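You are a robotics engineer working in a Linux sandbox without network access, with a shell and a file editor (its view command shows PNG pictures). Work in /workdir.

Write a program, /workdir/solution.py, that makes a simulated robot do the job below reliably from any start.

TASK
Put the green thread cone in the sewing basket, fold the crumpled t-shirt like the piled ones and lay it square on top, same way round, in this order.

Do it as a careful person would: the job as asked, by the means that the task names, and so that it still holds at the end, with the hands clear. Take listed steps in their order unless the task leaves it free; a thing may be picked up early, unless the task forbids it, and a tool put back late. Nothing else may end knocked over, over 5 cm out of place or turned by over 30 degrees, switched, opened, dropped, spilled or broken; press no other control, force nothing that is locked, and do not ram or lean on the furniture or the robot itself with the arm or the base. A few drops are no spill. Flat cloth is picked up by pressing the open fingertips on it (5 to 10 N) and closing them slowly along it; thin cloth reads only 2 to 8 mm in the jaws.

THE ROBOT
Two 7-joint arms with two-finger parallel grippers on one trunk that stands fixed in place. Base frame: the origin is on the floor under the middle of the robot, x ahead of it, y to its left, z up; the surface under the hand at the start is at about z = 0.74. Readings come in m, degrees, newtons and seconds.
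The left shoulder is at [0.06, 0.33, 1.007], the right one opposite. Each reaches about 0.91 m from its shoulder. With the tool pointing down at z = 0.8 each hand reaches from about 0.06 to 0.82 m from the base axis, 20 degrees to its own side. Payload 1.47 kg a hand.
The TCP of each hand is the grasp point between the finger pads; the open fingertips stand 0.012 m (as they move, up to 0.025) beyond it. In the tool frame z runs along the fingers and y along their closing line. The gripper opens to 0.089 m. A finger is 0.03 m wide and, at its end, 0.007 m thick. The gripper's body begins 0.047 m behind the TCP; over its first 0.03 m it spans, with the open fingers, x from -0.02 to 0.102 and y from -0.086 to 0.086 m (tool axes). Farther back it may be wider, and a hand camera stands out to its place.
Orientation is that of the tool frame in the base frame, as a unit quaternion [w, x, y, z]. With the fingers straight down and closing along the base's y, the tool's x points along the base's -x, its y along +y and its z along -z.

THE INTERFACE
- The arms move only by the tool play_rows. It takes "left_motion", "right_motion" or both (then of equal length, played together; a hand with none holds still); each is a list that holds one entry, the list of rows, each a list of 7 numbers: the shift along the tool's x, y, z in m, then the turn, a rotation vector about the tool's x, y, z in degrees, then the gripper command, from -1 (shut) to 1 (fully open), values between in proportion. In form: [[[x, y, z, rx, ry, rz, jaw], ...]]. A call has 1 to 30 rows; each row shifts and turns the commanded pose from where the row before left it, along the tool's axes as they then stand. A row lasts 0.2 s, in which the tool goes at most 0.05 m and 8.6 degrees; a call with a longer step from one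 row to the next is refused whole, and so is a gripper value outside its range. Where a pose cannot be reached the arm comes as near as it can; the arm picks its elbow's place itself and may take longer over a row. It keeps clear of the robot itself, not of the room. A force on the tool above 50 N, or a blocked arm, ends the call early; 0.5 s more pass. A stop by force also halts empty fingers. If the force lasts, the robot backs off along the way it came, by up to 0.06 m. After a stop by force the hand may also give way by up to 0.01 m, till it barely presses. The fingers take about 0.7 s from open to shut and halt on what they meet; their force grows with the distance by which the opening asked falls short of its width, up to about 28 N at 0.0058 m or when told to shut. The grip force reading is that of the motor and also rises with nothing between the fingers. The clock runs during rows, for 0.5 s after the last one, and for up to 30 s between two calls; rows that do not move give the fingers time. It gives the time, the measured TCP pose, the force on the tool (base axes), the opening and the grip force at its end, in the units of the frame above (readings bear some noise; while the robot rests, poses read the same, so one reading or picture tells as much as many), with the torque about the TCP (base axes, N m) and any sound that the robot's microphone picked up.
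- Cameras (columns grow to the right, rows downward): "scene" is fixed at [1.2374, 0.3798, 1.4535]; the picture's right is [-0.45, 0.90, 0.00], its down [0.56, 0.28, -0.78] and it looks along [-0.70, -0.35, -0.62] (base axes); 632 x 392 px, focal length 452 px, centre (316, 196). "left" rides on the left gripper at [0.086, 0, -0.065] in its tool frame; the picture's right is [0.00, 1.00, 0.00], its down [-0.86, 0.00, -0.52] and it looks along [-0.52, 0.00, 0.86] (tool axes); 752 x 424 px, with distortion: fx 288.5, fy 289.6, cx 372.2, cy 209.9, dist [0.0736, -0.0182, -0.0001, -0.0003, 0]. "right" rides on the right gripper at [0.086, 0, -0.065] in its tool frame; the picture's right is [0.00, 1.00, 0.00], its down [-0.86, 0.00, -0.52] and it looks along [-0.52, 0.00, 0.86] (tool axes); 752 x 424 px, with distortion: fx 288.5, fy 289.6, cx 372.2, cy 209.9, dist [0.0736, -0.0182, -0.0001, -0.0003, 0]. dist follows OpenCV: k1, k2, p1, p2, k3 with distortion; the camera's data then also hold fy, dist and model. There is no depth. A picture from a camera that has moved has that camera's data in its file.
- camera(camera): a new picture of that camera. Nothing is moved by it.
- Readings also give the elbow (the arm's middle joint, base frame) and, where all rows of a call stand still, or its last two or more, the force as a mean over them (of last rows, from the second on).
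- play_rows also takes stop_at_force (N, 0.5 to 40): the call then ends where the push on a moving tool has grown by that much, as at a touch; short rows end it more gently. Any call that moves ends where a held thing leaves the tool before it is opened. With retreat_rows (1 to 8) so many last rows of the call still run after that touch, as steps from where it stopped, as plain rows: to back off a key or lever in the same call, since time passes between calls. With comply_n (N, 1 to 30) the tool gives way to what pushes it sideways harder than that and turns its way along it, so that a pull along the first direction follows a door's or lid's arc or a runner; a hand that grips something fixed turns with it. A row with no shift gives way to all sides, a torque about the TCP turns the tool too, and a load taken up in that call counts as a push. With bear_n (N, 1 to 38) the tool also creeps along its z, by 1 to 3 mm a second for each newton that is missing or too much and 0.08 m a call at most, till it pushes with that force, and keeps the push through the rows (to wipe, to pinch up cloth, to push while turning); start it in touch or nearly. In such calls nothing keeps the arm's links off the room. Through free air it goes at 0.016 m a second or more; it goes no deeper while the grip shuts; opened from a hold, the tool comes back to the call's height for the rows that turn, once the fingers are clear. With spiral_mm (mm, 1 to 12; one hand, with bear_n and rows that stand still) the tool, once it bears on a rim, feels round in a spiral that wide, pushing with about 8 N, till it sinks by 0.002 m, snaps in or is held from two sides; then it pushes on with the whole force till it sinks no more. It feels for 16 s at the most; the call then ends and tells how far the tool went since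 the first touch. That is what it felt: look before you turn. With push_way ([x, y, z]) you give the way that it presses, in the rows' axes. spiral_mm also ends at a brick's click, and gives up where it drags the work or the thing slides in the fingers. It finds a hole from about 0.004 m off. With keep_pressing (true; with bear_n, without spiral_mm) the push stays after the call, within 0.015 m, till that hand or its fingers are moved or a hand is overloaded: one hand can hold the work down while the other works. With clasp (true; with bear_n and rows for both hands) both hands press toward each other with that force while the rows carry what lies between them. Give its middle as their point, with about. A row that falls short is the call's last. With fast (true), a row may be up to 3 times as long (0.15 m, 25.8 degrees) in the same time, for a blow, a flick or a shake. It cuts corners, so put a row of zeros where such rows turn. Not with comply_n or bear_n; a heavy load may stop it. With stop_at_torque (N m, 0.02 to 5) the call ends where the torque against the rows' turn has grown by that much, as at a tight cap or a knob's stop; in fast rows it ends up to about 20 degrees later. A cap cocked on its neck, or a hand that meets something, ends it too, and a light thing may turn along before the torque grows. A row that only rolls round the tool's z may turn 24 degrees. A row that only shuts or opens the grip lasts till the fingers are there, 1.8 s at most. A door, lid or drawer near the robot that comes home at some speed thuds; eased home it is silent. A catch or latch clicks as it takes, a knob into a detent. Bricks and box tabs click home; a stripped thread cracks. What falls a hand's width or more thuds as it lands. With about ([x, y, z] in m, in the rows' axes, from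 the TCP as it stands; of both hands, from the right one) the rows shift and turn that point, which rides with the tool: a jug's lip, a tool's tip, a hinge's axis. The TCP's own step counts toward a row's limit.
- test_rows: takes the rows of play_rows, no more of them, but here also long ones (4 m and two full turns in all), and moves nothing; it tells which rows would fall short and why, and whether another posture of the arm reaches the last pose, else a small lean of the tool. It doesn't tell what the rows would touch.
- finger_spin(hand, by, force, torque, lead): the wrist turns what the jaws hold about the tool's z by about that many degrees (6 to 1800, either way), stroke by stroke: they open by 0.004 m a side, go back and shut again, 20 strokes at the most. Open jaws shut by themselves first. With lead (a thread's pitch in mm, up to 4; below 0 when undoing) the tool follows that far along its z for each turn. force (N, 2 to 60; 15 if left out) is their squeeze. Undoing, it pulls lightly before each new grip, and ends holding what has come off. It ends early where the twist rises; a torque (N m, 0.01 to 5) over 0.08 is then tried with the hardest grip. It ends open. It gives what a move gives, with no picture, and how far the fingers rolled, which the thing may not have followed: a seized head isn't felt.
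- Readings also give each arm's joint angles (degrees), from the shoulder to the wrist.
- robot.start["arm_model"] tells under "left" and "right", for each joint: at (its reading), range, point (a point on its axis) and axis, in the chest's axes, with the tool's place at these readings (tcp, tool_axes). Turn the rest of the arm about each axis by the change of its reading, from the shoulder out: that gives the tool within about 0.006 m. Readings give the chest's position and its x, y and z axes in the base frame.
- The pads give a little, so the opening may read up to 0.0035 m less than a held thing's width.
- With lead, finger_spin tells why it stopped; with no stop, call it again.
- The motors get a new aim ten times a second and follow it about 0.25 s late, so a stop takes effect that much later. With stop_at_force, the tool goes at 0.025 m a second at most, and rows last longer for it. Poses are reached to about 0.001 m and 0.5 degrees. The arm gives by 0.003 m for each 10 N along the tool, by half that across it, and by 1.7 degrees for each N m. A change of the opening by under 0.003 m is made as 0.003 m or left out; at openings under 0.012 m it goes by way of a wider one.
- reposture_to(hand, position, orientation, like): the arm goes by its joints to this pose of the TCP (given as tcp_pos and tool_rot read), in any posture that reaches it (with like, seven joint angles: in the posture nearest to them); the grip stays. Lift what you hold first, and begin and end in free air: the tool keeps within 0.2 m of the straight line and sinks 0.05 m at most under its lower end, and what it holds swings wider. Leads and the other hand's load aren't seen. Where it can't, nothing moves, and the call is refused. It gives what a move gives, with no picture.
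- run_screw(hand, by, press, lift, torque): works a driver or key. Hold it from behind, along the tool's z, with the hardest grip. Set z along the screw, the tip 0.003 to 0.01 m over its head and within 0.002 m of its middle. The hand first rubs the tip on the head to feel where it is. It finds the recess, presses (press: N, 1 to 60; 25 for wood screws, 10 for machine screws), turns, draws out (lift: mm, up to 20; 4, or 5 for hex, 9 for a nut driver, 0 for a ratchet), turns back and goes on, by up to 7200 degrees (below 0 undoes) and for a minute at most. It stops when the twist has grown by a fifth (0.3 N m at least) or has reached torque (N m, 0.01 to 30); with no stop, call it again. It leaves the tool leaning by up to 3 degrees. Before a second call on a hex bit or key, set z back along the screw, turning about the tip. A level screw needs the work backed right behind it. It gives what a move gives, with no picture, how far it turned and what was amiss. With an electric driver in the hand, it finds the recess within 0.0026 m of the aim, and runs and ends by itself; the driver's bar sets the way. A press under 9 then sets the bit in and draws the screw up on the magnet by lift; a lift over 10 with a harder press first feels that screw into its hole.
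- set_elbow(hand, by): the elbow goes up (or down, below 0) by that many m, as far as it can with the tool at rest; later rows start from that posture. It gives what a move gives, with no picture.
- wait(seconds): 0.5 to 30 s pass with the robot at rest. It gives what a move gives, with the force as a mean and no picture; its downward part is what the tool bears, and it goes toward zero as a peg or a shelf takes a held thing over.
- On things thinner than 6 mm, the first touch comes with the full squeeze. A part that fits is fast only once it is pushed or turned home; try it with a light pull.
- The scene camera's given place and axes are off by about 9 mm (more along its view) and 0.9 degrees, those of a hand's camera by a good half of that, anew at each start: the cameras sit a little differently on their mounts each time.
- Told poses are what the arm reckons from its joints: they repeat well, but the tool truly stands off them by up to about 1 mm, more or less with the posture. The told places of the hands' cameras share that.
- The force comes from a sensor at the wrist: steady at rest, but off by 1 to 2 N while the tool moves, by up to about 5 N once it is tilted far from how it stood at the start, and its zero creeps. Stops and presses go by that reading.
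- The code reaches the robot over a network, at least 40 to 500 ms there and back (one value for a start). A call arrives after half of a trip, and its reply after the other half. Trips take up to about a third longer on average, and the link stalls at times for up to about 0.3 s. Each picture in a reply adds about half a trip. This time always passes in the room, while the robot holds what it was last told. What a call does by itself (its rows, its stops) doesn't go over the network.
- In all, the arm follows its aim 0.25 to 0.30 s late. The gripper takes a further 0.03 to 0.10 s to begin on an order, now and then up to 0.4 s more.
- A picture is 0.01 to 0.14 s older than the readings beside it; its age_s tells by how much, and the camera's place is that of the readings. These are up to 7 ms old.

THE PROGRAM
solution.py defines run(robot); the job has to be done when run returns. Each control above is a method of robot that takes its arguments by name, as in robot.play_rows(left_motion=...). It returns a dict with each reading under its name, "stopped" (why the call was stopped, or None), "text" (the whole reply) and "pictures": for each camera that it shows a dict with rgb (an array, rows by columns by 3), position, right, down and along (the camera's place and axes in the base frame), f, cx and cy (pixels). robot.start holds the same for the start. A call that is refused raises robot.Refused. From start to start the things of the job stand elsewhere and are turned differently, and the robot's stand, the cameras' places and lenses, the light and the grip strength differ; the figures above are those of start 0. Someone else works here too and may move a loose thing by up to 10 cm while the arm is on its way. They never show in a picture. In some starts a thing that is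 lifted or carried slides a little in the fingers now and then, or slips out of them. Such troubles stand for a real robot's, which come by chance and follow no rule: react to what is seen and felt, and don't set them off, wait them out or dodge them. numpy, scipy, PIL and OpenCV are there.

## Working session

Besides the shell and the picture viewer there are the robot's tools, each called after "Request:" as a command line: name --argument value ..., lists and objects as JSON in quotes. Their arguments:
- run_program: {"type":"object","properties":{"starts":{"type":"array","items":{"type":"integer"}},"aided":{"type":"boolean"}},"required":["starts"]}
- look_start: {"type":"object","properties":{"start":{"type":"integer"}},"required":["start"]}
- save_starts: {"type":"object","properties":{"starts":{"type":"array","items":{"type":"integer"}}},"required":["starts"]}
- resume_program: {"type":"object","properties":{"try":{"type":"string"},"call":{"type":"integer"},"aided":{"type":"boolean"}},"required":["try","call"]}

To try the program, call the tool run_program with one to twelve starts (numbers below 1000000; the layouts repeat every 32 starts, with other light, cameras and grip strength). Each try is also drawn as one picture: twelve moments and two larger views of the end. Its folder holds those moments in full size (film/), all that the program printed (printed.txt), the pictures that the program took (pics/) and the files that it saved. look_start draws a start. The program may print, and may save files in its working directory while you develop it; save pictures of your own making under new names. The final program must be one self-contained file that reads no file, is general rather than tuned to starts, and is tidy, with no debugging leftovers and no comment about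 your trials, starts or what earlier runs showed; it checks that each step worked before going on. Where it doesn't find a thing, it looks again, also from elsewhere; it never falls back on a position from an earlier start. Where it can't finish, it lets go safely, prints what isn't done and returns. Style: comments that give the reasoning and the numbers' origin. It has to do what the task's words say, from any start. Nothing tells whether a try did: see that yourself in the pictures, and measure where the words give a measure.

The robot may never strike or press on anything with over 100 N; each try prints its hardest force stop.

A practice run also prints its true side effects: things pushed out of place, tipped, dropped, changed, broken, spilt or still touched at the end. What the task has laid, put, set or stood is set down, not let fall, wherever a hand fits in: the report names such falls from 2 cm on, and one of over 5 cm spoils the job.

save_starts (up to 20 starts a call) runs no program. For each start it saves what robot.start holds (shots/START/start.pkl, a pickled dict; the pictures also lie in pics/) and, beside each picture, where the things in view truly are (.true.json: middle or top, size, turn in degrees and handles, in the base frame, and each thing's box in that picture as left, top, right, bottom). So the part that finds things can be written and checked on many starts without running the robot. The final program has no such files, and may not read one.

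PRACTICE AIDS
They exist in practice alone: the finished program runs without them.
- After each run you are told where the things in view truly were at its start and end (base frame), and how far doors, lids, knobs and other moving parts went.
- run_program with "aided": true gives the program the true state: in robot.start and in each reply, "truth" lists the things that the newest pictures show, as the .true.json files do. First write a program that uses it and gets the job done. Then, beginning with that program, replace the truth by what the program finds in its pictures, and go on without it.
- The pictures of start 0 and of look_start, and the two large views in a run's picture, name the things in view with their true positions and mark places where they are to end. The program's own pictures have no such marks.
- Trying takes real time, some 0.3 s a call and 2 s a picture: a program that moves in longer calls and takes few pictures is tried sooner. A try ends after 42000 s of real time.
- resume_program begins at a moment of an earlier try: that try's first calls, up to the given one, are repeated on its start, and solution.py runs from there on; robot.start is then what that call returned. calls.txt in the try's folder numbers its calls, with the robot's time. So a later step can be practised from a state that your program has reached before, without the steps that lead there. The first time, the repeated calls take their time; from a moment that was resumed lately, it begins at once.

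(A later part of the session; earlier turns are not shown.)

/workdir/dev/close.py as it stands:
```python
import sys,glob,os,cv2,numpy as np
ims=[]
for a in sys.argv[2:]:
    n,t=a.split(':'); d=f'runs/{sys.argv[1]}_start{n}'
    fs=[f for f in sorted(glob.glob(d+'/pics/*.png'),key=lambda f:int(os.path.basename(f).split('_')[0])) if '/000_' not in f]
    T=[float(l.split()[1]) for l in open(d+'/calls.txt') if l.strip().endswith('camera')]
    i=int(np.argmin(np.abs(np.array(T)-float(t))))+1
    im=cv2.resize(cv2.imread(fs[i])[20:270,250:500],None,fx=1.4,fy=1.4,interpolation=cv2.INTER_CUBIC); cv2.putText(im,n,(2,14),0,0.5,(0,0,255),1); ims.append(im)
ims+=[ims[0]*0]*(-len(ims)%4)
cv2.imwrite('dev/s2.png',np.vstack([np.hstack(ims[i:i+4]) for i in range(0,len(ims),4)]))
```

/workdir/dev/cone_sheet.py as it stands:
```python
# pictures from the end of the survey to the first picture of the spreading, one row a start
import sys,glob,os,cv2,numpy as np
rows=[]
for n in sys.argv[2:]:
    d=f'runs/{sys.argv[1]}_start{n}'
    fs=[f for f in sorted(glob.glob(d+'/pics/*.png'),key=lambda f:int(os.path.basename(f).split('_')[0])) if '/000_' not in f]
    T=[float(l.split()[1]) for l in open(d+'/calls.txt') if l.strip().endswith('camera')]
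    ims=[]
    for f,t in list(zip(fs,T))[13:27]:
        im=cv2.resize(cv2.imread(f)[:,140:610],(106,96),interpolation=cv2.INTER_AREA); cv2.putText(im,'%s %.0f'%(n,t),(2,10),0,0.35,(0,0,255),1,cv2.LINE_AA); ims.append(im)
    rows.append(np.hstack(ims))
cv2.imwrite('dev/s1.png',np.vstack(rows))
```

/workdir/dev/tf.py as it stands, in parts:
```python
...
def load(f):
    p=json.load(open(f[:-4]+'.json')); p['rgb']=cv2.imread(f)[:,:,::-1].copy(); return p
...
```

View /workdir/dev/s2.png

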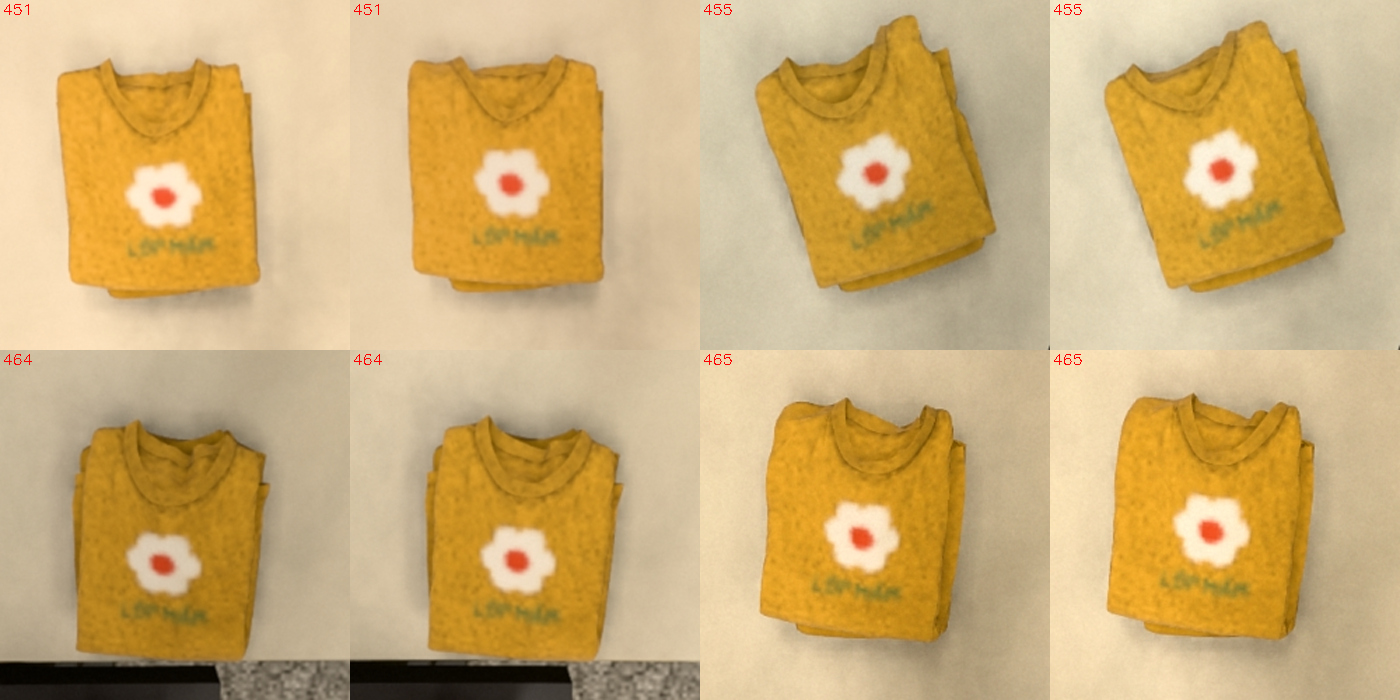

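Request:
run_program --starts '[484,486,490,492,493,494,495,498,499,502,506,511]'

```text
start 484: the program ran to its end; ended at 601 s after 275 calls; force stops 0; side effects: none; picture: runs/051_start484/film.png
truly, at the start (base frame, m): green thread cone middle [0.389, -0.327, 0.783], turned -50.0 degrees; tee basket top [0.375, 0.287, 0.744], turned -85.0 degrees; yellow t-shirt middle [0.53, -0.111, 0.764], its own corners (two of the hem, then the upper outer ends) [[0.529, -0.08, 0.741], [0.513, -0.1, 0.741], [0.544, -0.163, 0.741], [0.454, -0.079, 0.747]], the middle of its top edge [0.59, -0.122, 0.75], 23% lying open; sewing basket middle [0.375, 0.287, 0.765], turned -85.0 degrees; folded yellow t-shirt middle [0.565, -0.485, 0.771], turned -92.0 degrees; folded yellow t-shirt middle [0.575, -0.496, 0.75], turned -95.0 degrees
truly, at the end (base frame, m): green thread cone middle [0.379, 0.281, 0.787], turned 70.0 degrees; tee basket top [0.376, 0.286, 0.744], turned -85.0 degrees; yellow t-shirt middle [0.546, -0.48, 0.795], its own corners (two of the hem, then the upper outer ends) [[0.637, -0.45, 0.797], [0.628, -0.529, 0.792], [0.535, -0.53, 0.79], [0.586, -0.483, 0.797]], the middle of its top edge [0.653, -0.475, 0.783], 26% lying open; sewing basket middle [0.376, 0.286, 0.765], turned -85.0 degrees; folded yellow t-shirt middle [0.554, -0.478, 0.771], turned -94.0 degrees; folded yellow t-shirt middle [0.565, -0.487, 0.75], turned -96.0 degrees

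start 486: the program ran to its end; ended at 828 s after 378 calls; force stops 0; side effects: none; picture: runs/051_start486/film.png
truly, at the start (base frame, m): green thread cone middle [0.341, -0.372, 0.783], turned 22.0 degrees; tee basket top [0.422, 0.341, 0.744], turned -129.0 degrees; yellow t-shirt middle [0.479, -0.119, 0.764], its own corners (two of the hem, then the upper outer ends) [[0.462, -0.093, 0.741], [0.458, -0.118, 0.741], [0.517, -0.158, 0.741], [0.397, -0.131, 0.747]], the middle of its top edge [0.536, -0.099, 0.75], 23% lying open; folded yellow t-shirt middle [0.573, -0.43, 0.771], turned -87.0 degrees; folded yellow t-shirt middle [0.586, -0.436, 0.75], turned -90.0 degrees; sewing basket middle [0.422, 0.341, 0.765], turned -129.0 degrees
truly, at the end (base frame, m): green thread cone middle [0.418, 0.34, 0.787], turned 67.0 degrees; tee basket top [0.426, 0.341, 0.744], turned -129.0 degrees; yellow t-shirt middle [0.542, -0.42, 0.794], its own corners (two of the hem, then the upper outer ends) [[0.628, -0.393, 0.794], [0.634, -0.463, 0.79], [0.544, -0.424, 0.786], [0.601, -0.376, 0.793]], the middle of its top edge [0.651, -0.42, 0.791], 27% lying open; sewing basket middle [0.426, 0.341, 0.765], turned -129.0 degrees

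start 490: the program ran to its end; ended at 623 s after 288 calls; force stops 0; side effects: none; picture: runs/051_start490/film.png
truly, at the start (base frame, m): green thread cone middle [0.294, -0.198, 0.783], turned -109.0 degrees; tee basket top [0.586, 0.44, 0.744], turned -106.0 degrees; yellow t-shirt middle [0.504, -0.034, 0.764], its own corners (two of the hem, then the upper outer ends) [[0.497, -0.004, 0.741], [0.485, -0.026, 0.741], [0.527, -0.083, 0.741], [0.423, -0.017, 0.747]], the middle of its top edge [0.565, -0.034, 0.75], 23% lying open; sewing basket middle [0.586, 0.44, 0.765], turned -106.0 degrees
truly, at the end (base frame, m): green thread cone middle [0.587, 0.447, 0.787], turned -35.0 degrees; yellow t-shirt middle [0.589, -0.339, 0.795], its own corners (two of the hem, then the upper outer ends) [[0.701, -0.325, 0.795], [0.653, -0.407, 0.79], [0.581, -0.383, 0.798], [0.61, -0.305, 0.798]], the middle of its top edge [0.692, -0.372, 0.788], 27% lying open; folded yellow t-shirt middle [0.596, -0.346, 0.771], turned -108.0 degrees; sewing basket middle [0.587, 0.441, 0.765], turned -106.0 degrees; folded yellow t-shirt middle [0.604, -0.353, 0.75], turned -110.0 degrees

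start 492: the program ran to its end; ended at 476 s after 256 calls; force stops 0; side effects: none; picture: runs/051_start492/film.png
truly, at the start (base frame, m): green thread cone middle [0.399, -0.273, 0.783], turned -119.0 degrees; tee basket top [0.47, 0.283, 0.744], turned -64.0 degrees; yellow t-shirt middle [0.459, -0.04, 0.764], its own corners (two of the hem, then the upper outer ends) [[0.447, -0.012, 0.741], [0.438, -0.036, 0.741], [0.49, -0.085, 0.741], [0.376, -0.038, 0.747]], the middle of its top edge [0.519, -0.03, 0.75], 23% lying open; sewing basket middle [0.47, 0.283, 0.765], turned -64.0 degrees; folded yellow t-shirt middle [0.402, -0.501, 0.771], turned -79.0 degrees; folded yellow t-shirt middle [0.415, -0.5, 0.75], turned -82.0 degrees
truly, at the end (base frame, m): green thread cone middle [0.474, 0.276, 0.787], turned -60.0 degrees; tee basket top [0.471, 0.282, 0.744], turned -64.0 degrees; yellow t-shirt middle [0.386, -0.493, 0.793], its own corners (two of the hem, then the upper outer ends) [[0.474, -0.448, 0.789], [0.48, -0.538, 0.791], [0.402, -0.541, 0.79], [0.406, -0.455, 0.792]], the middle of its top edge [0.495, -0.482, 0.784], 28% lying open; folded yellow t-shirt middle [0.402, -0.493, 0.771], turned -82.0 degrees; sewing basket middle [0.471, 0.282, 0.765], turned -64.0 degrees; folded yellow t-shirt middle [0.417, -0.489, 0.75], turned -84.0 degrees

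start 493: the program ran to its end; ended at 975 s after 519 calls; force stops 0; side effects: none; picture: runs/051_start493/film.png
truly, at the start (base frame, m): green thread cone middle [0.35, -0.145, 0.783], turned 17.0 degrees; tee basket top [0.534, 0.368, 0.744], turned -62.0 degrees; yellow t-shirt middle [0.449, -0.036, 0.764], its own corners (two of the hem, then the upper outer ends) [[0.443, -0.006, 0.741], [0.43, -0.027, 0.741], [0.469, -0.086, 0.741], [0.369, -0.016, 0.747]], the middle of its top edge [0.509, -0.039, 0.75], 24% lying open; sewing basket middle [0.534, 0.368, 0.765], turned -62.0 degrees; folded yellow t-shirt middle [0.549, -0.405, 0.771], turned -112.0 degrees; folded yellow t-shirt middle [0.555, -0.411, 0.75], turned -115.0 degrees
truly, at the end (base frame, m): green thread cone middle [0.535, 0.369, 0.787], turned 77.0 degrees; yellow t-shirt middle [0.531, -0.39, 0.793], its own corners (two of the hem, then the upper outer ends) [[0.613, -0.402, 0.789], [0.582, -0.465, 0.79], [0.528, -0.454, 0.79], [0.571, -0.372, 0.789]], the middle of its top edge [0.634, -0.437, 0.784], 28% lying open; sewing basket middle [0.535, 0.368, 0.765], turned -62.0 degrees

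start 494: the program ran to its end; ended at 763 s after 386 calls; force stops 0; side effects: none; picture: runs/051_start494/film.png
truly, at the start (base frame, m): green thread cone middle [0.569, -0.287, 0.783], turned 161.0 degrees; tee basket top [0.672, 0.299, 0.744], turned -82.0 degrees; yellow t-shirt middle [0.601, -0.105, 0.764], its own corners (two of the hem, then the upper outer ends) [[0.592, -0.076, 0.741], [0.581, -0.099, 0.741], [0.627, -0.153, 0.741], [0.519, -0.094, 0.747]], the middle of its top edge [0.661, -0.102, 0.75], 23% lying open; folded yellow t-shirt middle [0.769, -0.489, 0.771], turned -72.0 degrees; folded yellow t-shirt middle [0.782, -0.489, 0.75], turned -75.0 degrees
truly, at the end (base frame, m): green thread cone middle [0.671, 0.303, 0.787], turned -168.0 degrees; tee basket top [0.674, 0.299, 0.744], turned -82.0 degrees; yellow t-shirt middle [0.758, -0.479, 0.794], its own corners (two of the hem, then the upper outer ends) [[0.833, -0.437, 0.802], [0.851, -0.478, 0.804], [0.761, -0.458, 0.797], [0.806, -0.439, 0.794]], the middle of its top edge [0.858, -0.46, 0.799], 26% lying open; sewing basket middle [0.674, 0.299, 0.765], turned -82.0 degrees

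start 495: the program ran to its end; ended at 431 s after 239 calls; force stops 0; side effects: none; picture: runs/051_start495/film.png
truly, at the start (base frame, m): green thread cone middle [0.374, -0.228, 0.783], turned -53.0 degrees; tee basket top [0.356, 0.359, 0.744], turned -98.0 degrees; yellow t-shirt middle [0.506, -0.067, 0.764], its own corners (two of the hem, then the upper outer ends) [[0.499, -0.037, 0.741], [0.487, -0.059, 0.741], [0.53, -0.116, 0.741], [0.425, -0.051, 0.747]], the middle of its top edge [0.567, -0.066, 0.75], 23% lying open; folded yellow t-shirt middle [0.458, -0.431, 0.771], turned -101.0 degrees; sewing basket middle [0.356, 0.359, 0.765], turned -98.0 degrees; folded yellow t-shirt middle [0.466, -0.445, 0.75], turned -104.0 degrees
truly, at the end (base frame, m): green thread cone middle [0.366, 0.359, 0.787], turned 8.0 degrees; tee basket top [0.357, 0.359, 0.744], turned -98.0 degrees; yellow t-shirt middle [0.445, -0.42, 0.795], its own corners (two of the hem, then the upper outer ends) [[0.537, -0.393, 0.788], [0.519, -0.486, 0.792], [0.441, -0.458, 0.79], [0.482, -0.399, 0.799]], the middle of its top edge [0.551, -0.445, 0.783], 28% lying open; folded yellow t-shirt middle [0.45, -0.424, 0.771], turned -104.0 degrees; sewing basket middle [0.357, 0.359, 0.765], turned -98.0 degrees; folded yellow t-shirt middle [0.46, -0.433, 0.75], turned -104.0 degrees

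start 498: the program ran to its end; ended at 492 s after 279 calls; force stops 0; side effects: none; picture: runs/051_start498/film.png
truly, at the start (base frame, m): green thread cone middle [0.506, -0.328, 0.783], turned -75.0 degrees; tee basket top [0.699, 0.244, 0.744], turned -71.0 degrees; yellow t-shirt middle [0.615, -0.148, 0.764], its own corners (two of the hem, then the upper outer ends) [[0.602, -0.12, 0.741], [0.595, -0.144, 0.741], [0.647, -0.192, 0.741], [0.532, -0.147, 0.747]], the middle of its top edge [0.675, -0.137, 0.75], 23% lying open; folded yellow t-shirt middle [0.587, -0.546, 0.771], turned -64.0 degrees; folded yellow t-shirt middle [0.6, -0.55, 0.75], turned -67.0 degrees
truly, at the end (base frame, m): green thread cone middle [0.701, 0.247, 0.787], turned -25.0 degrees; tee basket top [0.699, 0.244, 0.744], turned -71.0 degrees; yellow t-shirt middle [0.572, -0.538, 0.794], its own corners (two of the hem, then the upper outer ends) [[0.651, -0.48, 0.791], [0.671, -0.541, 0.793], [0.603, -0.557, 0.798], [0.574, -0.487, 0.797]], the middle of its top edge [0.679, -0.513, 0.783], 27% lying open; folded yellow t-shirt middle [0.582, -0.543, 0.771], turned -64.0 degrees; folded yellow t-shirt middle [0.592, -0.539, 0.75], turned -64.0 degrees; sewing basket middle [0.699, 0.244, 0.765], turned -71.0 degrees

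start 499: the program ran to its end; ended at 662 s after 332 calls; force stops 0; side effects: none; picture: runs/051_start499/film.png
truly, at the start (base frame, m): green thread cone middle [0.357, -0.369, 0.783], turned -141.0 degrees; tee basket top [0.522, 0.226, 0.744], turned -80.0 degrees; yellow t-shirt middle [0.552, -0.185, 0.764], its own corners (two of the hem, then the upper outer ends) [[0.557, -0.155, 0.741], [0.537, -0.171, 0.741], [0.555, -0.24, 0.741], [0.483, -0.14, 0.747]], the middle of its top edge [0.608, -0.208, 0.75], 23% lying open; sewing basket middle [0.522, 0.226, 0.765], turned -80.0 degrees; folded yellow t-shirt middle [0.548, -0.544, 0.771], turned -93.0 degrees
truly, at the end (base frame, m): green thread cone middle [0.523, 0.221, 0.787], turned -82.0 degrees; tee basket top [0.523, 0.225, 0.744], turned -80.0 degrees; yellow t-shirt middle [0.525, -0.529, 0.793], its own corners (two of the hem, then the upper outer ends) [[0.63, -0.506, 0.79], [0.604, -0.587, 0.79], [0.576, -0.561, 0.789], [0.522, -0.493, 0.798]], the middle of its top edge [0.633, -0.543, 0.788], 28% lying open; folded yellow t-shirt middle [0.534, -0.537, 0.771], turned -96.0 degrees; sewing basket middle [0.523, 0.225, 0.765], turned -80.0 degrees; folded yellow t-shirt middle [0.544, -0.545, 0.75], turned -97.0 degrees

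start 502: the program ran to its end; ended at 633 s after 337 calls; force stops 0; side effects: none; picture: runs/051_start502/film.png
truly, at the start (base frame, m): green thread cone middle [0.371, -0.363, 0.783], turned 166.0 degrees; tee basket top [0.534, 0.207, 0.744], turned -54.0 degrees; yellow t-shirt middle [0.589, -0.208, 0.764], its own corners (two of the hem, then the upper outer ends) [[0.582, -0.178, 0.741], [0.57, -0.2, 0.741], [0.612, -0.257, 0.741], [0.508, -0.19, 0.747]], the middle of its top edge [0.65, -0.209, 0.75], 23% lying open; sewing basket middle [0.534, 0.207, 0.765], turned -54.0 degrees
truly, at the end (base frame, m): green thread cone middle [0.539, 0.208, 0.787], turned -149.0 degrees; tee basket top [0.535, 0.207, 0.744], turned -54.0 degrees; yellow t-shirt middle [0.638, -0.57, 0.796], its own corners (two of the hem, then the upper outer ends) [[0.729, -0.57, 0.795], [0.701, -0.64, 0.788], [0.645, -0.628, 0.791], [0.669, -0.55, 0.787]], the middle of its top edge [0.73, -0.625, 0.798], 25% lying open; sewing basket middle [0.535, 0.207, 0.765], turned -54.0 degrees; folded yellow t-shirt middle [0.632, -0.572, 0.771], turned -116.0 degrees; folded yellow t-shirt middle [0.663, -0.585, 0.75], turned -119.0 degrees

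start 506: the program ran to its end; ended at 782 s after 358 calls; force stops 0; side effects: none; picture: runs/051_start506/film.png
truly, at the start (base frame, m): green thread cone middle [0.507, 0.058, 0.783], turned -56.0 degrees; tee basket top [0.624, 0.577, 0.744], turned -112.0 degrees; yellow t-shirt middle [0.664, 0.219, 0.764], its own corners (two of the hem, then the upper outer ends) [[0.645, 0.243, 0.741], [0.643, 0.218, 0.741], [0.705, 0.183, 0.741], [0.583, 0.201, 0.747]], the middle of its top edge [0.719, 0.243, 0.75], 23% lying open; folded yellow t-shirt middle [0.657, -0.168, 0.771], turned -79.0 degrees
truly, at the end (base frame, m): green thread cone middle [0.62, 0.576, 0.787], turned 3.0 degrees; tee basket top [0.625, 0.577, 0.744], turned -112.0 degrees; yellow t-shirt middle [0.642, -0.163, 0.794], its own corners (two of the hem, then the upper outer ends) [[0.721, -0.117, 0.787], [0.732, -0.195, 0.793], [0.658, -0.181, 0.788], [0.656, -0.139, 0.797]], the middle of its top edge [0.75, -0.144, 0.792], 28% lying open; sewing basket middle [0.625, 0.577, 0.765], turned -112.0 degrees; folded yellow t-shirt middle [0.657, -0.168, 0.771], turned -79.0 degrees; folded yellow t-shirt middle [0.67, -0.167, 0.75], turned -81.0 degrees

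start 511: the program ran to its end; ended at 436 s after 241 calls; force stops 0; side effects: none; picture: runs/051_start511/film.png
truly, at the start (base frame, m): green thread cone middle [0.426, -0.015, 0.783], turned -172.0 degrees; tee basket top [0.6, 0.54, 0.744], turned -114.0 degrees; yellow t-shirt middle [0.591, 0.101, 0.764], its own corners (two of the hem, then the upper outer ends) [[0.595, 0.131, 0.741], [0.576, 0.115, 0.741], [0.595, 0.046, 0.741], [0.522, 0.146, 0.747]], the middle of its top edge [0.648, 0.078, 0.75], 23% lying open; sewing basket middle [0.6, 0.54, 0.765], turned -114.0 degrees
truly, at the end (base frame, m): green thread cone middle [0.594, 0.539, 0.787], turned -112.0 degrees; tee basket top [0.601, 0.54, 0.744], turned -114.0 degrees; yellow t-shirt middle [0.634, -0.269, 0.794], its own corners (two of the hem, then the upper outer ends) [[0.725, -0.218, 0.79], [0.731, -0.294, 0.791], [0.645, -0.305, 0.798], [0.64, -0.229, 0.787]], the middle of its top edge [0.737, -0.251, 0.802], 27% lying open; sewing basket middle [0.601, 0.54, 0.765], turned -114.0 degrees; folded yellow t-shirt middle [0.64, -0.271, 0.771], turned -85.0 degrees
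```

```bash
cd /workdir; cat runs/051_*/printed.txt; rm -f dev/v.png dev/s1.png; python3 dev/tf.py 051 484 486 490 492 493 494 495 498 499 502 506 511 | paste - -; python3 dev/cone_sheet.py 051 484 486 490 492 493 494 495 498 499 502 506 511; python3 - <<'E'
import pickle,glob,json
for n in (6,13,14,22,31,10):
    for f in glob.glob(f'shots/{n}/pics/*scene*.true.json')+glob.glob(f'shots/{n}/*scene*.true.json'):
        d=json.load(open(f)); d=d if isinstance(d,list) else d.get('things',d)
        print(n,[(t.get('middle'),t.get('turn')) for t in d if 'folded' in t.get('name','')])
E
```

```text
484 t= 530 over: crease 0.010 collar -0.004 right 0.007 left -0.002 dot [-0.     0.009] far [0.028 0.034] all [0.032 0.044] slid 0.12	     curl cm2 [0.0, 0.0, 0.0]
484 t= 563 over: crease 0.017 collar -0.002 right 0.005 left 0.003 dot [0.017 0.013] far [0.028 0.034] all [0.032 0.044] slid 0.12	     curl cm2 [0.0, 0.0, 0.0]
486 t= 792 over: crease 0.014 collar -0.001 right 0.013 left -0.002 dot [-0.004  0.006] far [0.025 0.033] all [0.031 0.037] slid 0.08	     curl cm2 [0.9, 0.9, 0.9]
490 t= 589 over: crease 0.009 collar 0.008 right 0.006 left 0.000 dot [0.004 0.002] far [0.031 0.035] all [0.035 0.039] slid 0.10	     curl cm2 [0.0, 0.0, 0.0]
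492 t= 444 over: crease 0.012 collar 0.007 right 0.012 left 0.011 dot [-0.003  0.009] far [0.024 0.03 ] all [0.028 0.034] slid 0.08	     curl cm2 [0.0, 0.0, 0.0]
493 t= 405 over: crease 0.026 collar 0.002 right 0.006 left -0.000 dot [0.005 0.004] far [0.028 0.032] all [0.032 0.036] slid 0.12	     curl cm2 [0.0, 0.0, 0.0]
493 t= 430 over: crease 0.024 collar 0.004 right 0.006 left -0.000 dot [0.006 0.004] far [0.026 0.032] all [0.03  0.034] slid 0.12	     curl cm2 [0.0, 0.0, 0.0]
493 t= 454 over: crease 0.024 collar 0.004 right 0.006 left -0.000 dot [0.005 0.004] far [0.028 0.032] all [0.032 0.036] slid 0.12	     curl cm2 [0.0, 0.0, 0.0]
493 t= 944 over: crease 0.016 collar 0.005 right 0.013 left -0.001 dot [0.003 0.012] far [0.024 0.032] all [0.03  0.036] slid 0.13	     curl cm2 [0.0, 0.0, 0.0]
494 t= 727 over: crease 0.005 collar 0.008 right 0.006 left 0.005 dot [0.016 0.007] far [0.033 0.039] all [0.033 0.039] slid 0.24	     curl cm2 [0.0, 0.0, 0.0]
495 t= 400 over: crease 0.016 collar 0.006 right 0.012 left -0.008 dot [0.018 0.009] far [0.029 0.035] all [0.033 0.037] slid 0.07	     curl cm2 [0.0, 0.0, 0.0]
498 t= 459 over: crease 0.005 collar -0.007 right 0.003 left 0.014 dot [0.01  0.001] far [0.028 0.034] all [0.032 0.038] slid 0.18	     curl cm2 [0.2, 0.2, 0.2]
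499 t= 628 over: crease 0.003 collar -0.002 right 0.010 left 0.005 dot [0.005 0.013] far [0.026 0.03 ] all [0.03  0.036] slid 0.16	     curl cm2 [0.0, 0.0, 0.0]
502 t= 544 over: crease -0.001 collar 0.008 right 0.007 left 0.001 dot [0.019 0.006] far [0.027 0.035] all [0.031 0.041] slid 0.29	     curl cm2 [0.2, 0.2, 0.2]
506 t= 769 over: crease 0.006 collar 0.010 right 0.011 left 0.006 dot [0.011 0.006] far [0.028 0.036] all [0.03  0.038] slid 0.00	     curl cm2 [0.0, 0.0, 0.0]
511 t= 427 over: crease -0.006 collar 0.013 right 0.014 left 0.009 dot [0.01  0.005] far [0.027 0.031] all [0.031 0.035] slid 0.00	     curl cm2 [0.0, 0.0, 0.0]
6 [(None, None), (None, None)]
13 [(None, None), (None, None)]
14 []
22 []
31 [(None, None)]
10 []
```

View /workdir/dev/v.png

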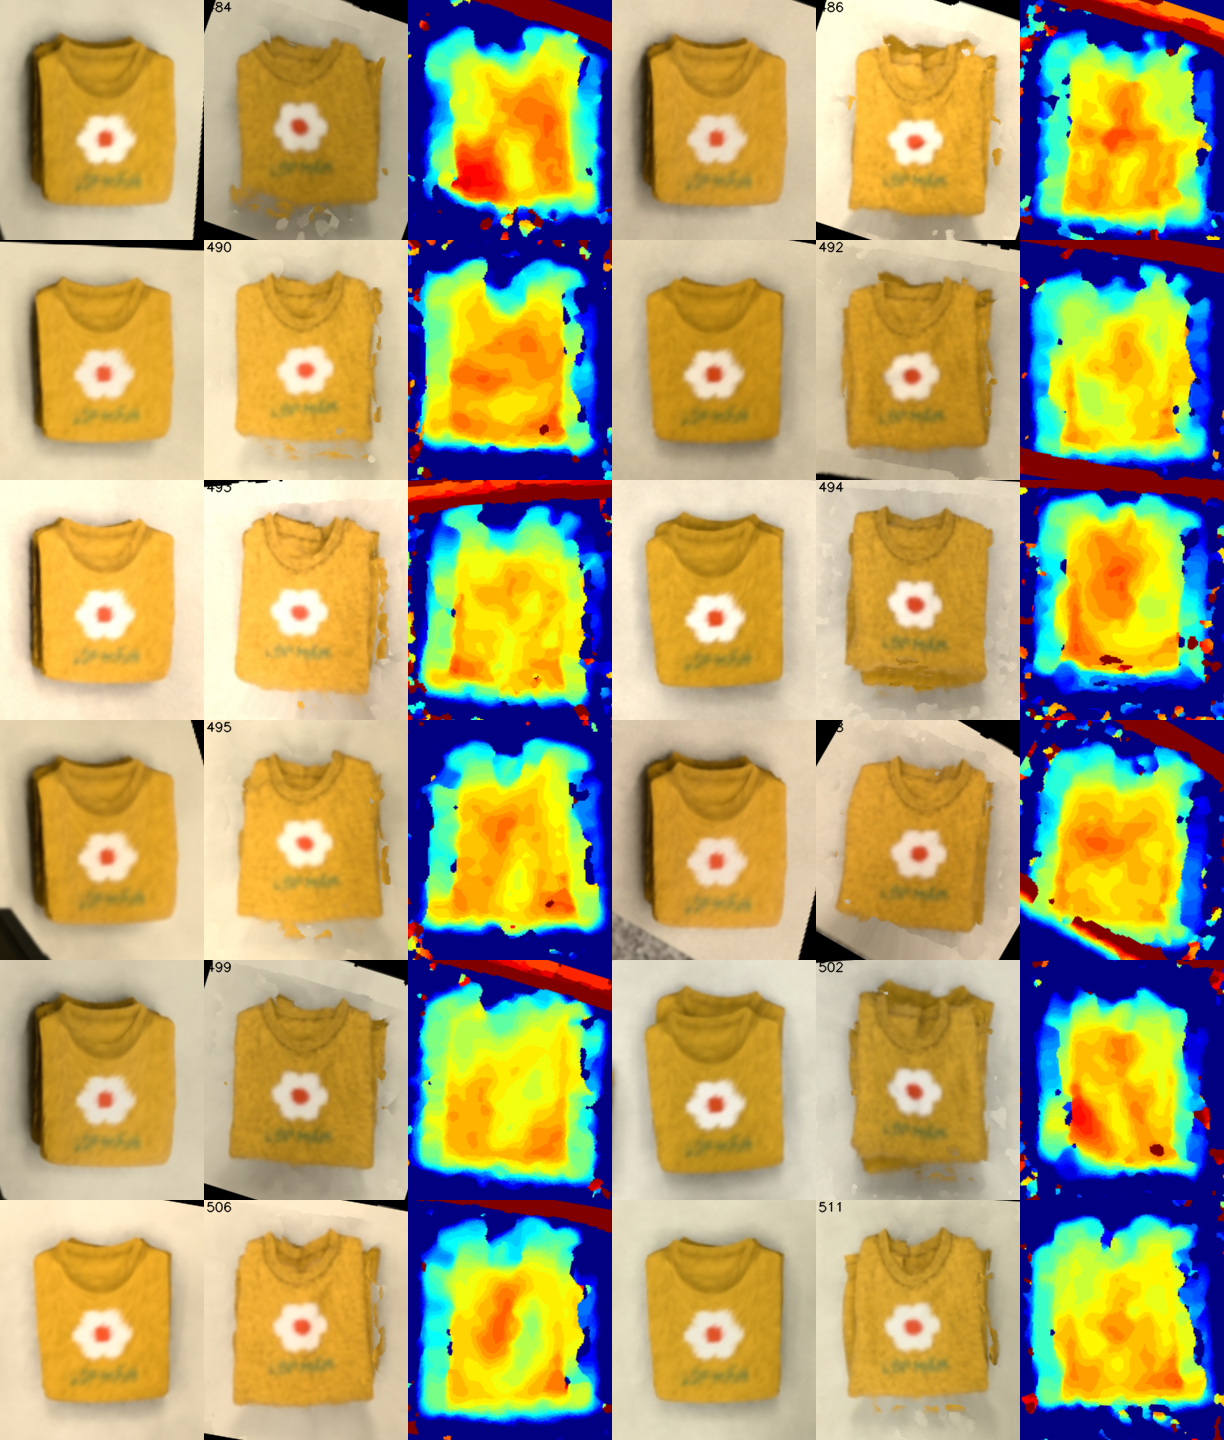

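View /workdir/dev/s1.png

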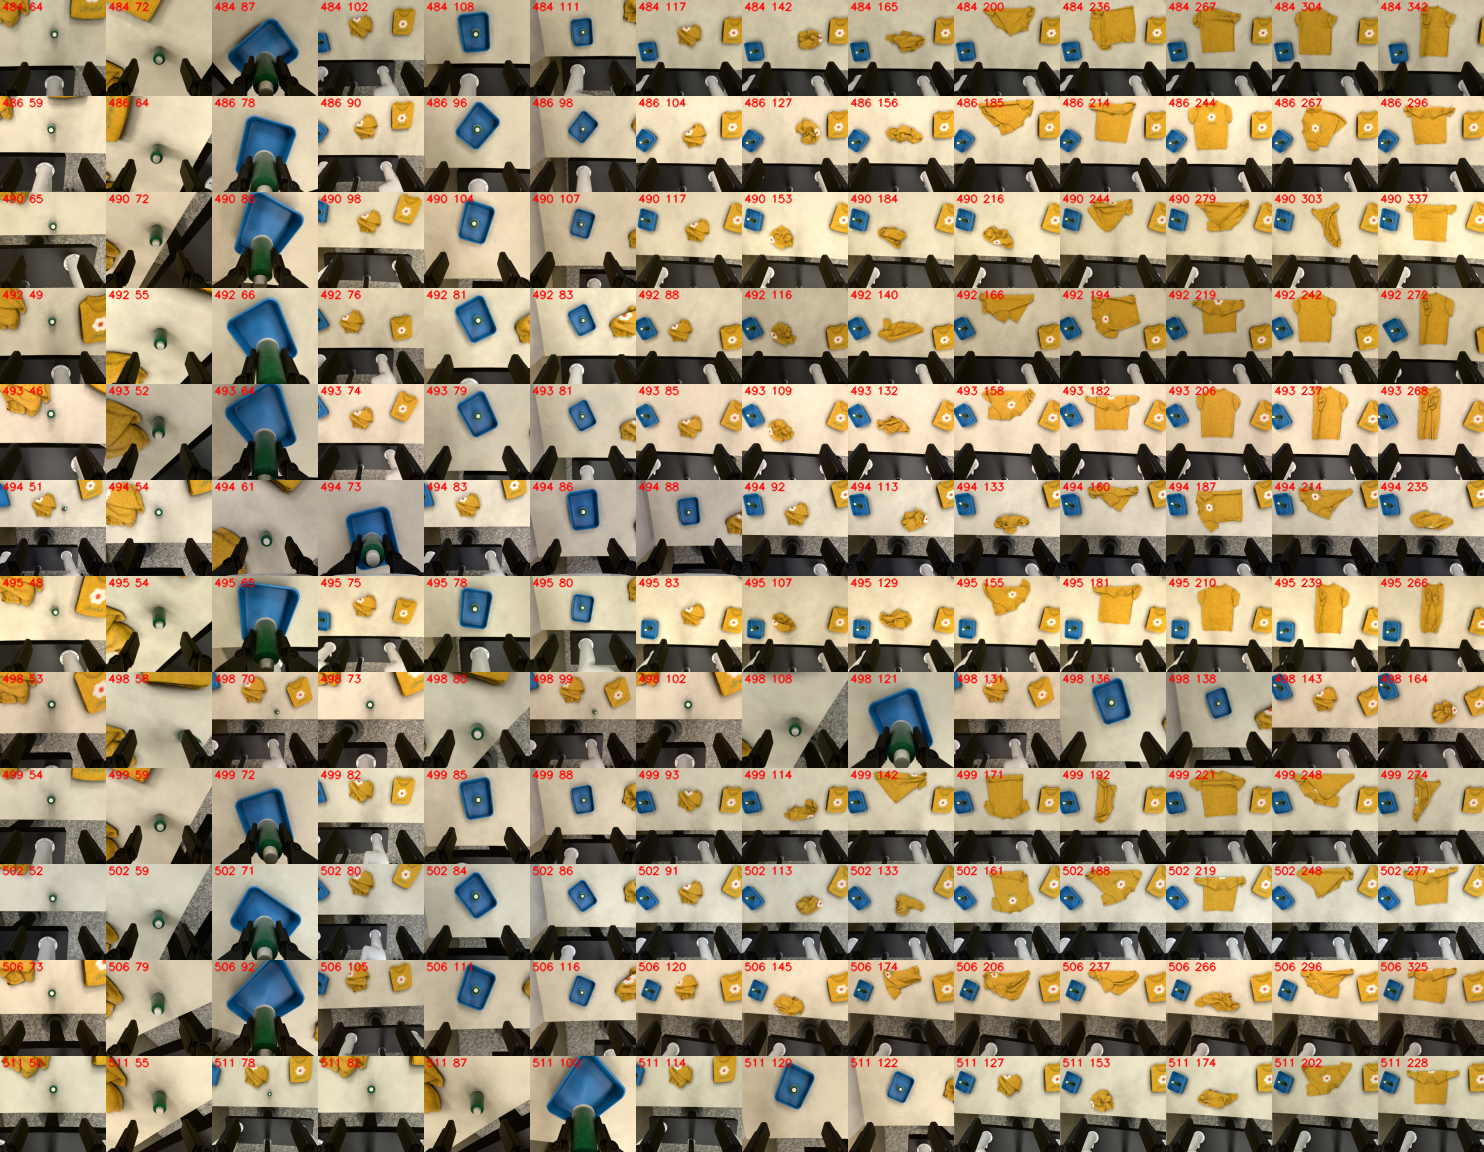

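```bash
cd /workdir; rm -f dev/s2.png; python3 dev/close.py 051 484:563 486:792 490:589 492:444 493:944 494:727 495:400 498:459 499:628 502:544 506:769 511:427; for n in 498 511; do echo $n; awk '$2>54 && $2<103' runs/051_start$n/calls.txt | cut -d' ' -f2,4 | paste -s -d' '; done; cat dev/sheet.py; ls runs/051_start502 runs/051_start502/pics | tail -12; grep -h "folded" shots/22/pics/*.true.json | head -c 1200
```

```text
498
58.0 play_rows 58.1 camera 59.8 play_rows 62.9 reposture_to 64.2 play_rows 65.5 reposture_to 65.6 test_rows 68.5 play_rows 69.9 reposture_to 70.0 camera 70.2 test_rows 72.9 play_rows 73.0 camera 73.3 test_rows 78.3 play_rows 79.8 reposture_to 79.9 camera 81.7 play_rows 85.2 play_rows 87.0 play_rows 88.7 play_rows 90.4 play_rows 92.5 reposture_to 93.8 play_rows 94.7 reposture_to 94.8 test_rows 97.7 play_rows 99.1 reposture_to 99.2 camera 99.5 test_rows 102.2 play_rows 102.3 camera 102.5 test_rows
511
55.0 play_rows 55.1 camera 56.1 play_rows 60.4 play_rows 62.2 play_rows 63.6 play_rows 66.1 play_rows 67.6 reposture_to 68.9 play_rows 70.1 reposture_to 70.2 test_rows 73.1 play_rows 74.7 reposture_to 76.2 reposture_to 78.3 play_rows 78.4 camera 78.6 test_rows 81.9 play_rows 82.0 camera 82.3 test_rows 85.8 play_rows 87.3 reposture_to 87.4 camera 89.2 play_rows 92.7 play_rows 94.5 play_rows 99.9 play_rows 100.1 camera 101.4 play_rows
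import sys,glob,os,cv2,numpy as np
d=f'runs/{sys.argv[1]}_start{sys.argv[2]}'; t0,t1=float(sys.argv[3]),float(sys.argv[4])
fs=[f for f in sorted(glob.glob(d+'/pics/*.png'),key=lambda f:int(os.path.basename(f).split('_')[0])) if '/000_' not in f]
calls=[l.split() for l in open(d+'/calls.txt') if l.strip().endswith('camera')]
ims=[]
for f,c in zip(fs,calls):
    if t0<=float(c[1])<=t1:
        im=cv2.resize(cv2.imread(f)[:330,90:660],(228,132),interpolation=cv2.INTER_AREA); cv2.putText(im,'%s %.0fs'%(c[0],float(c[1])),(2,12),0,0.42,(0,0,255),1,cv2.LINE_AA); ims.append(im)
ims+=[ims[0]*0]*(-len(ims)%6)
cv2.imwrite(sys.argv[5] if len(sys.argv)>5 else 'dev/v.png',np.vstack([np.hstack(ims[i:i+6]) for i in range(0,len(ims),6)]))
345_right.json
345_right.png
354_right.json
354_right.png
357_right.json
357_right.png
367_right.json
367_right.png
370_right.json
370_right.png
379_right.json
379_right.png
```

View /workdir/dev/s2.png

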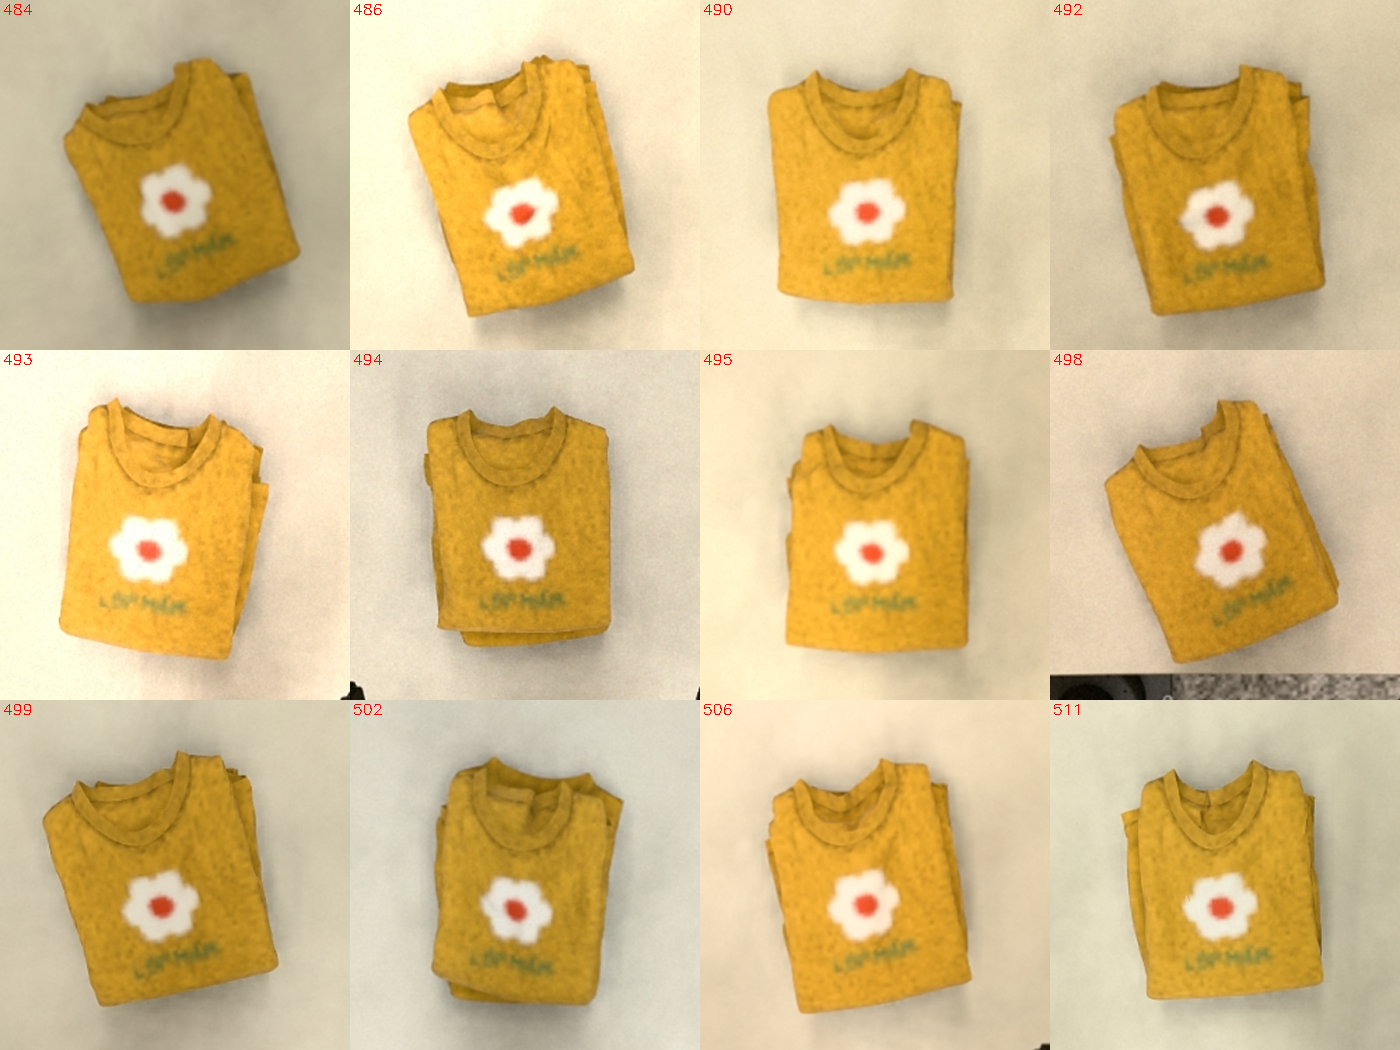

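View /workdir/runs/051_start502/film.png

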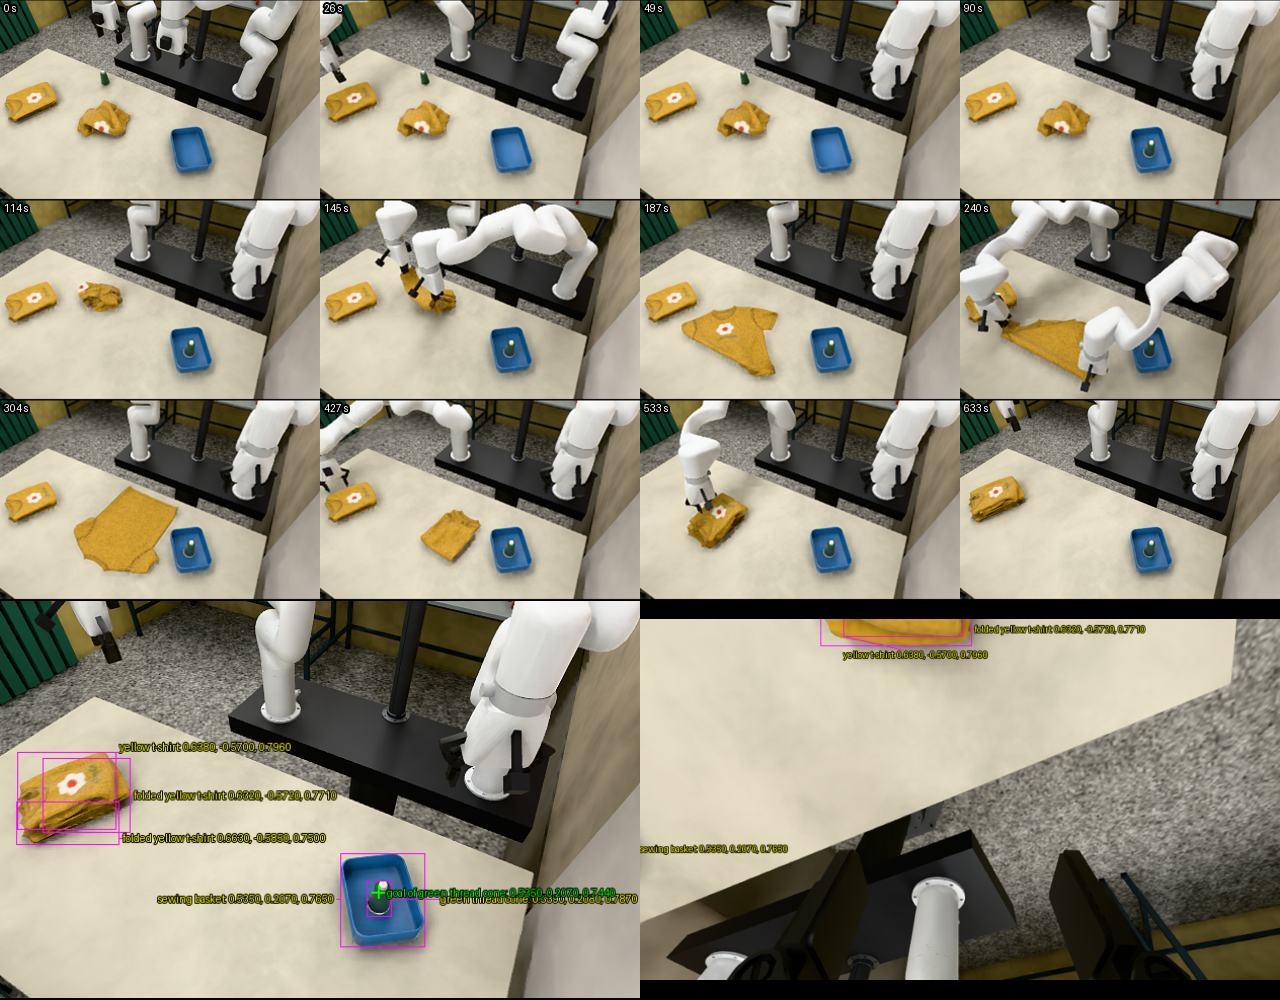

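```bash
cd /workdir; python3 dev/sheet.py 051 486 100 700 dev/v1.png; python3 dev/sheet.py 051 494 90 640 dev/v2.png; python3 dev/sheet.py 051 506 115 700 dev/v3.png; python3 - <<'E'
import cv2,numpy as np
cv2.imwrite('dev/v.png',np.vstack([cv2.imread(f'dev/v{i}.png') for i in (1,2,3)]))
E
python3 dev/sheet.py 051 502 405 635 dev/s1.png; cmp solution.py dev/solution_050.py && cmp solution.py runs/051_start511/solution.py && echo final-is-tested; grep -nE "open\(|pickle|truth|aided|imwrite|import " solution.py; grep -niE "trial|earlier run|start [0-9]|debug|todo" solution.py; grep -n "print(" solution.py
```

```text
final-is-tested
2:import itertools
3:from contextlib import suppress
5:import cv2
6:import numpy as np
7:from scipy.ndimage import gaussian_filter1d
8:from scipy.optimize import least_squares
9:from scipy.spatial import cKDTree
10:from scipy.spatial.transform import Rotation
719:    def shows_print(self, frame):
724:        return edge - 15 * self.area_outside(frame) + 0.15 * self.shows_print(frame)
735:        return True if self.shows_print(self.frame) else False if self.cloth.dot is None else None
2057:        print("Not done: %s (%s)." % ("; ".join(to_do), trouble))
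2062:        print("Not done: slide the pile back (%s)." % trouble)
```

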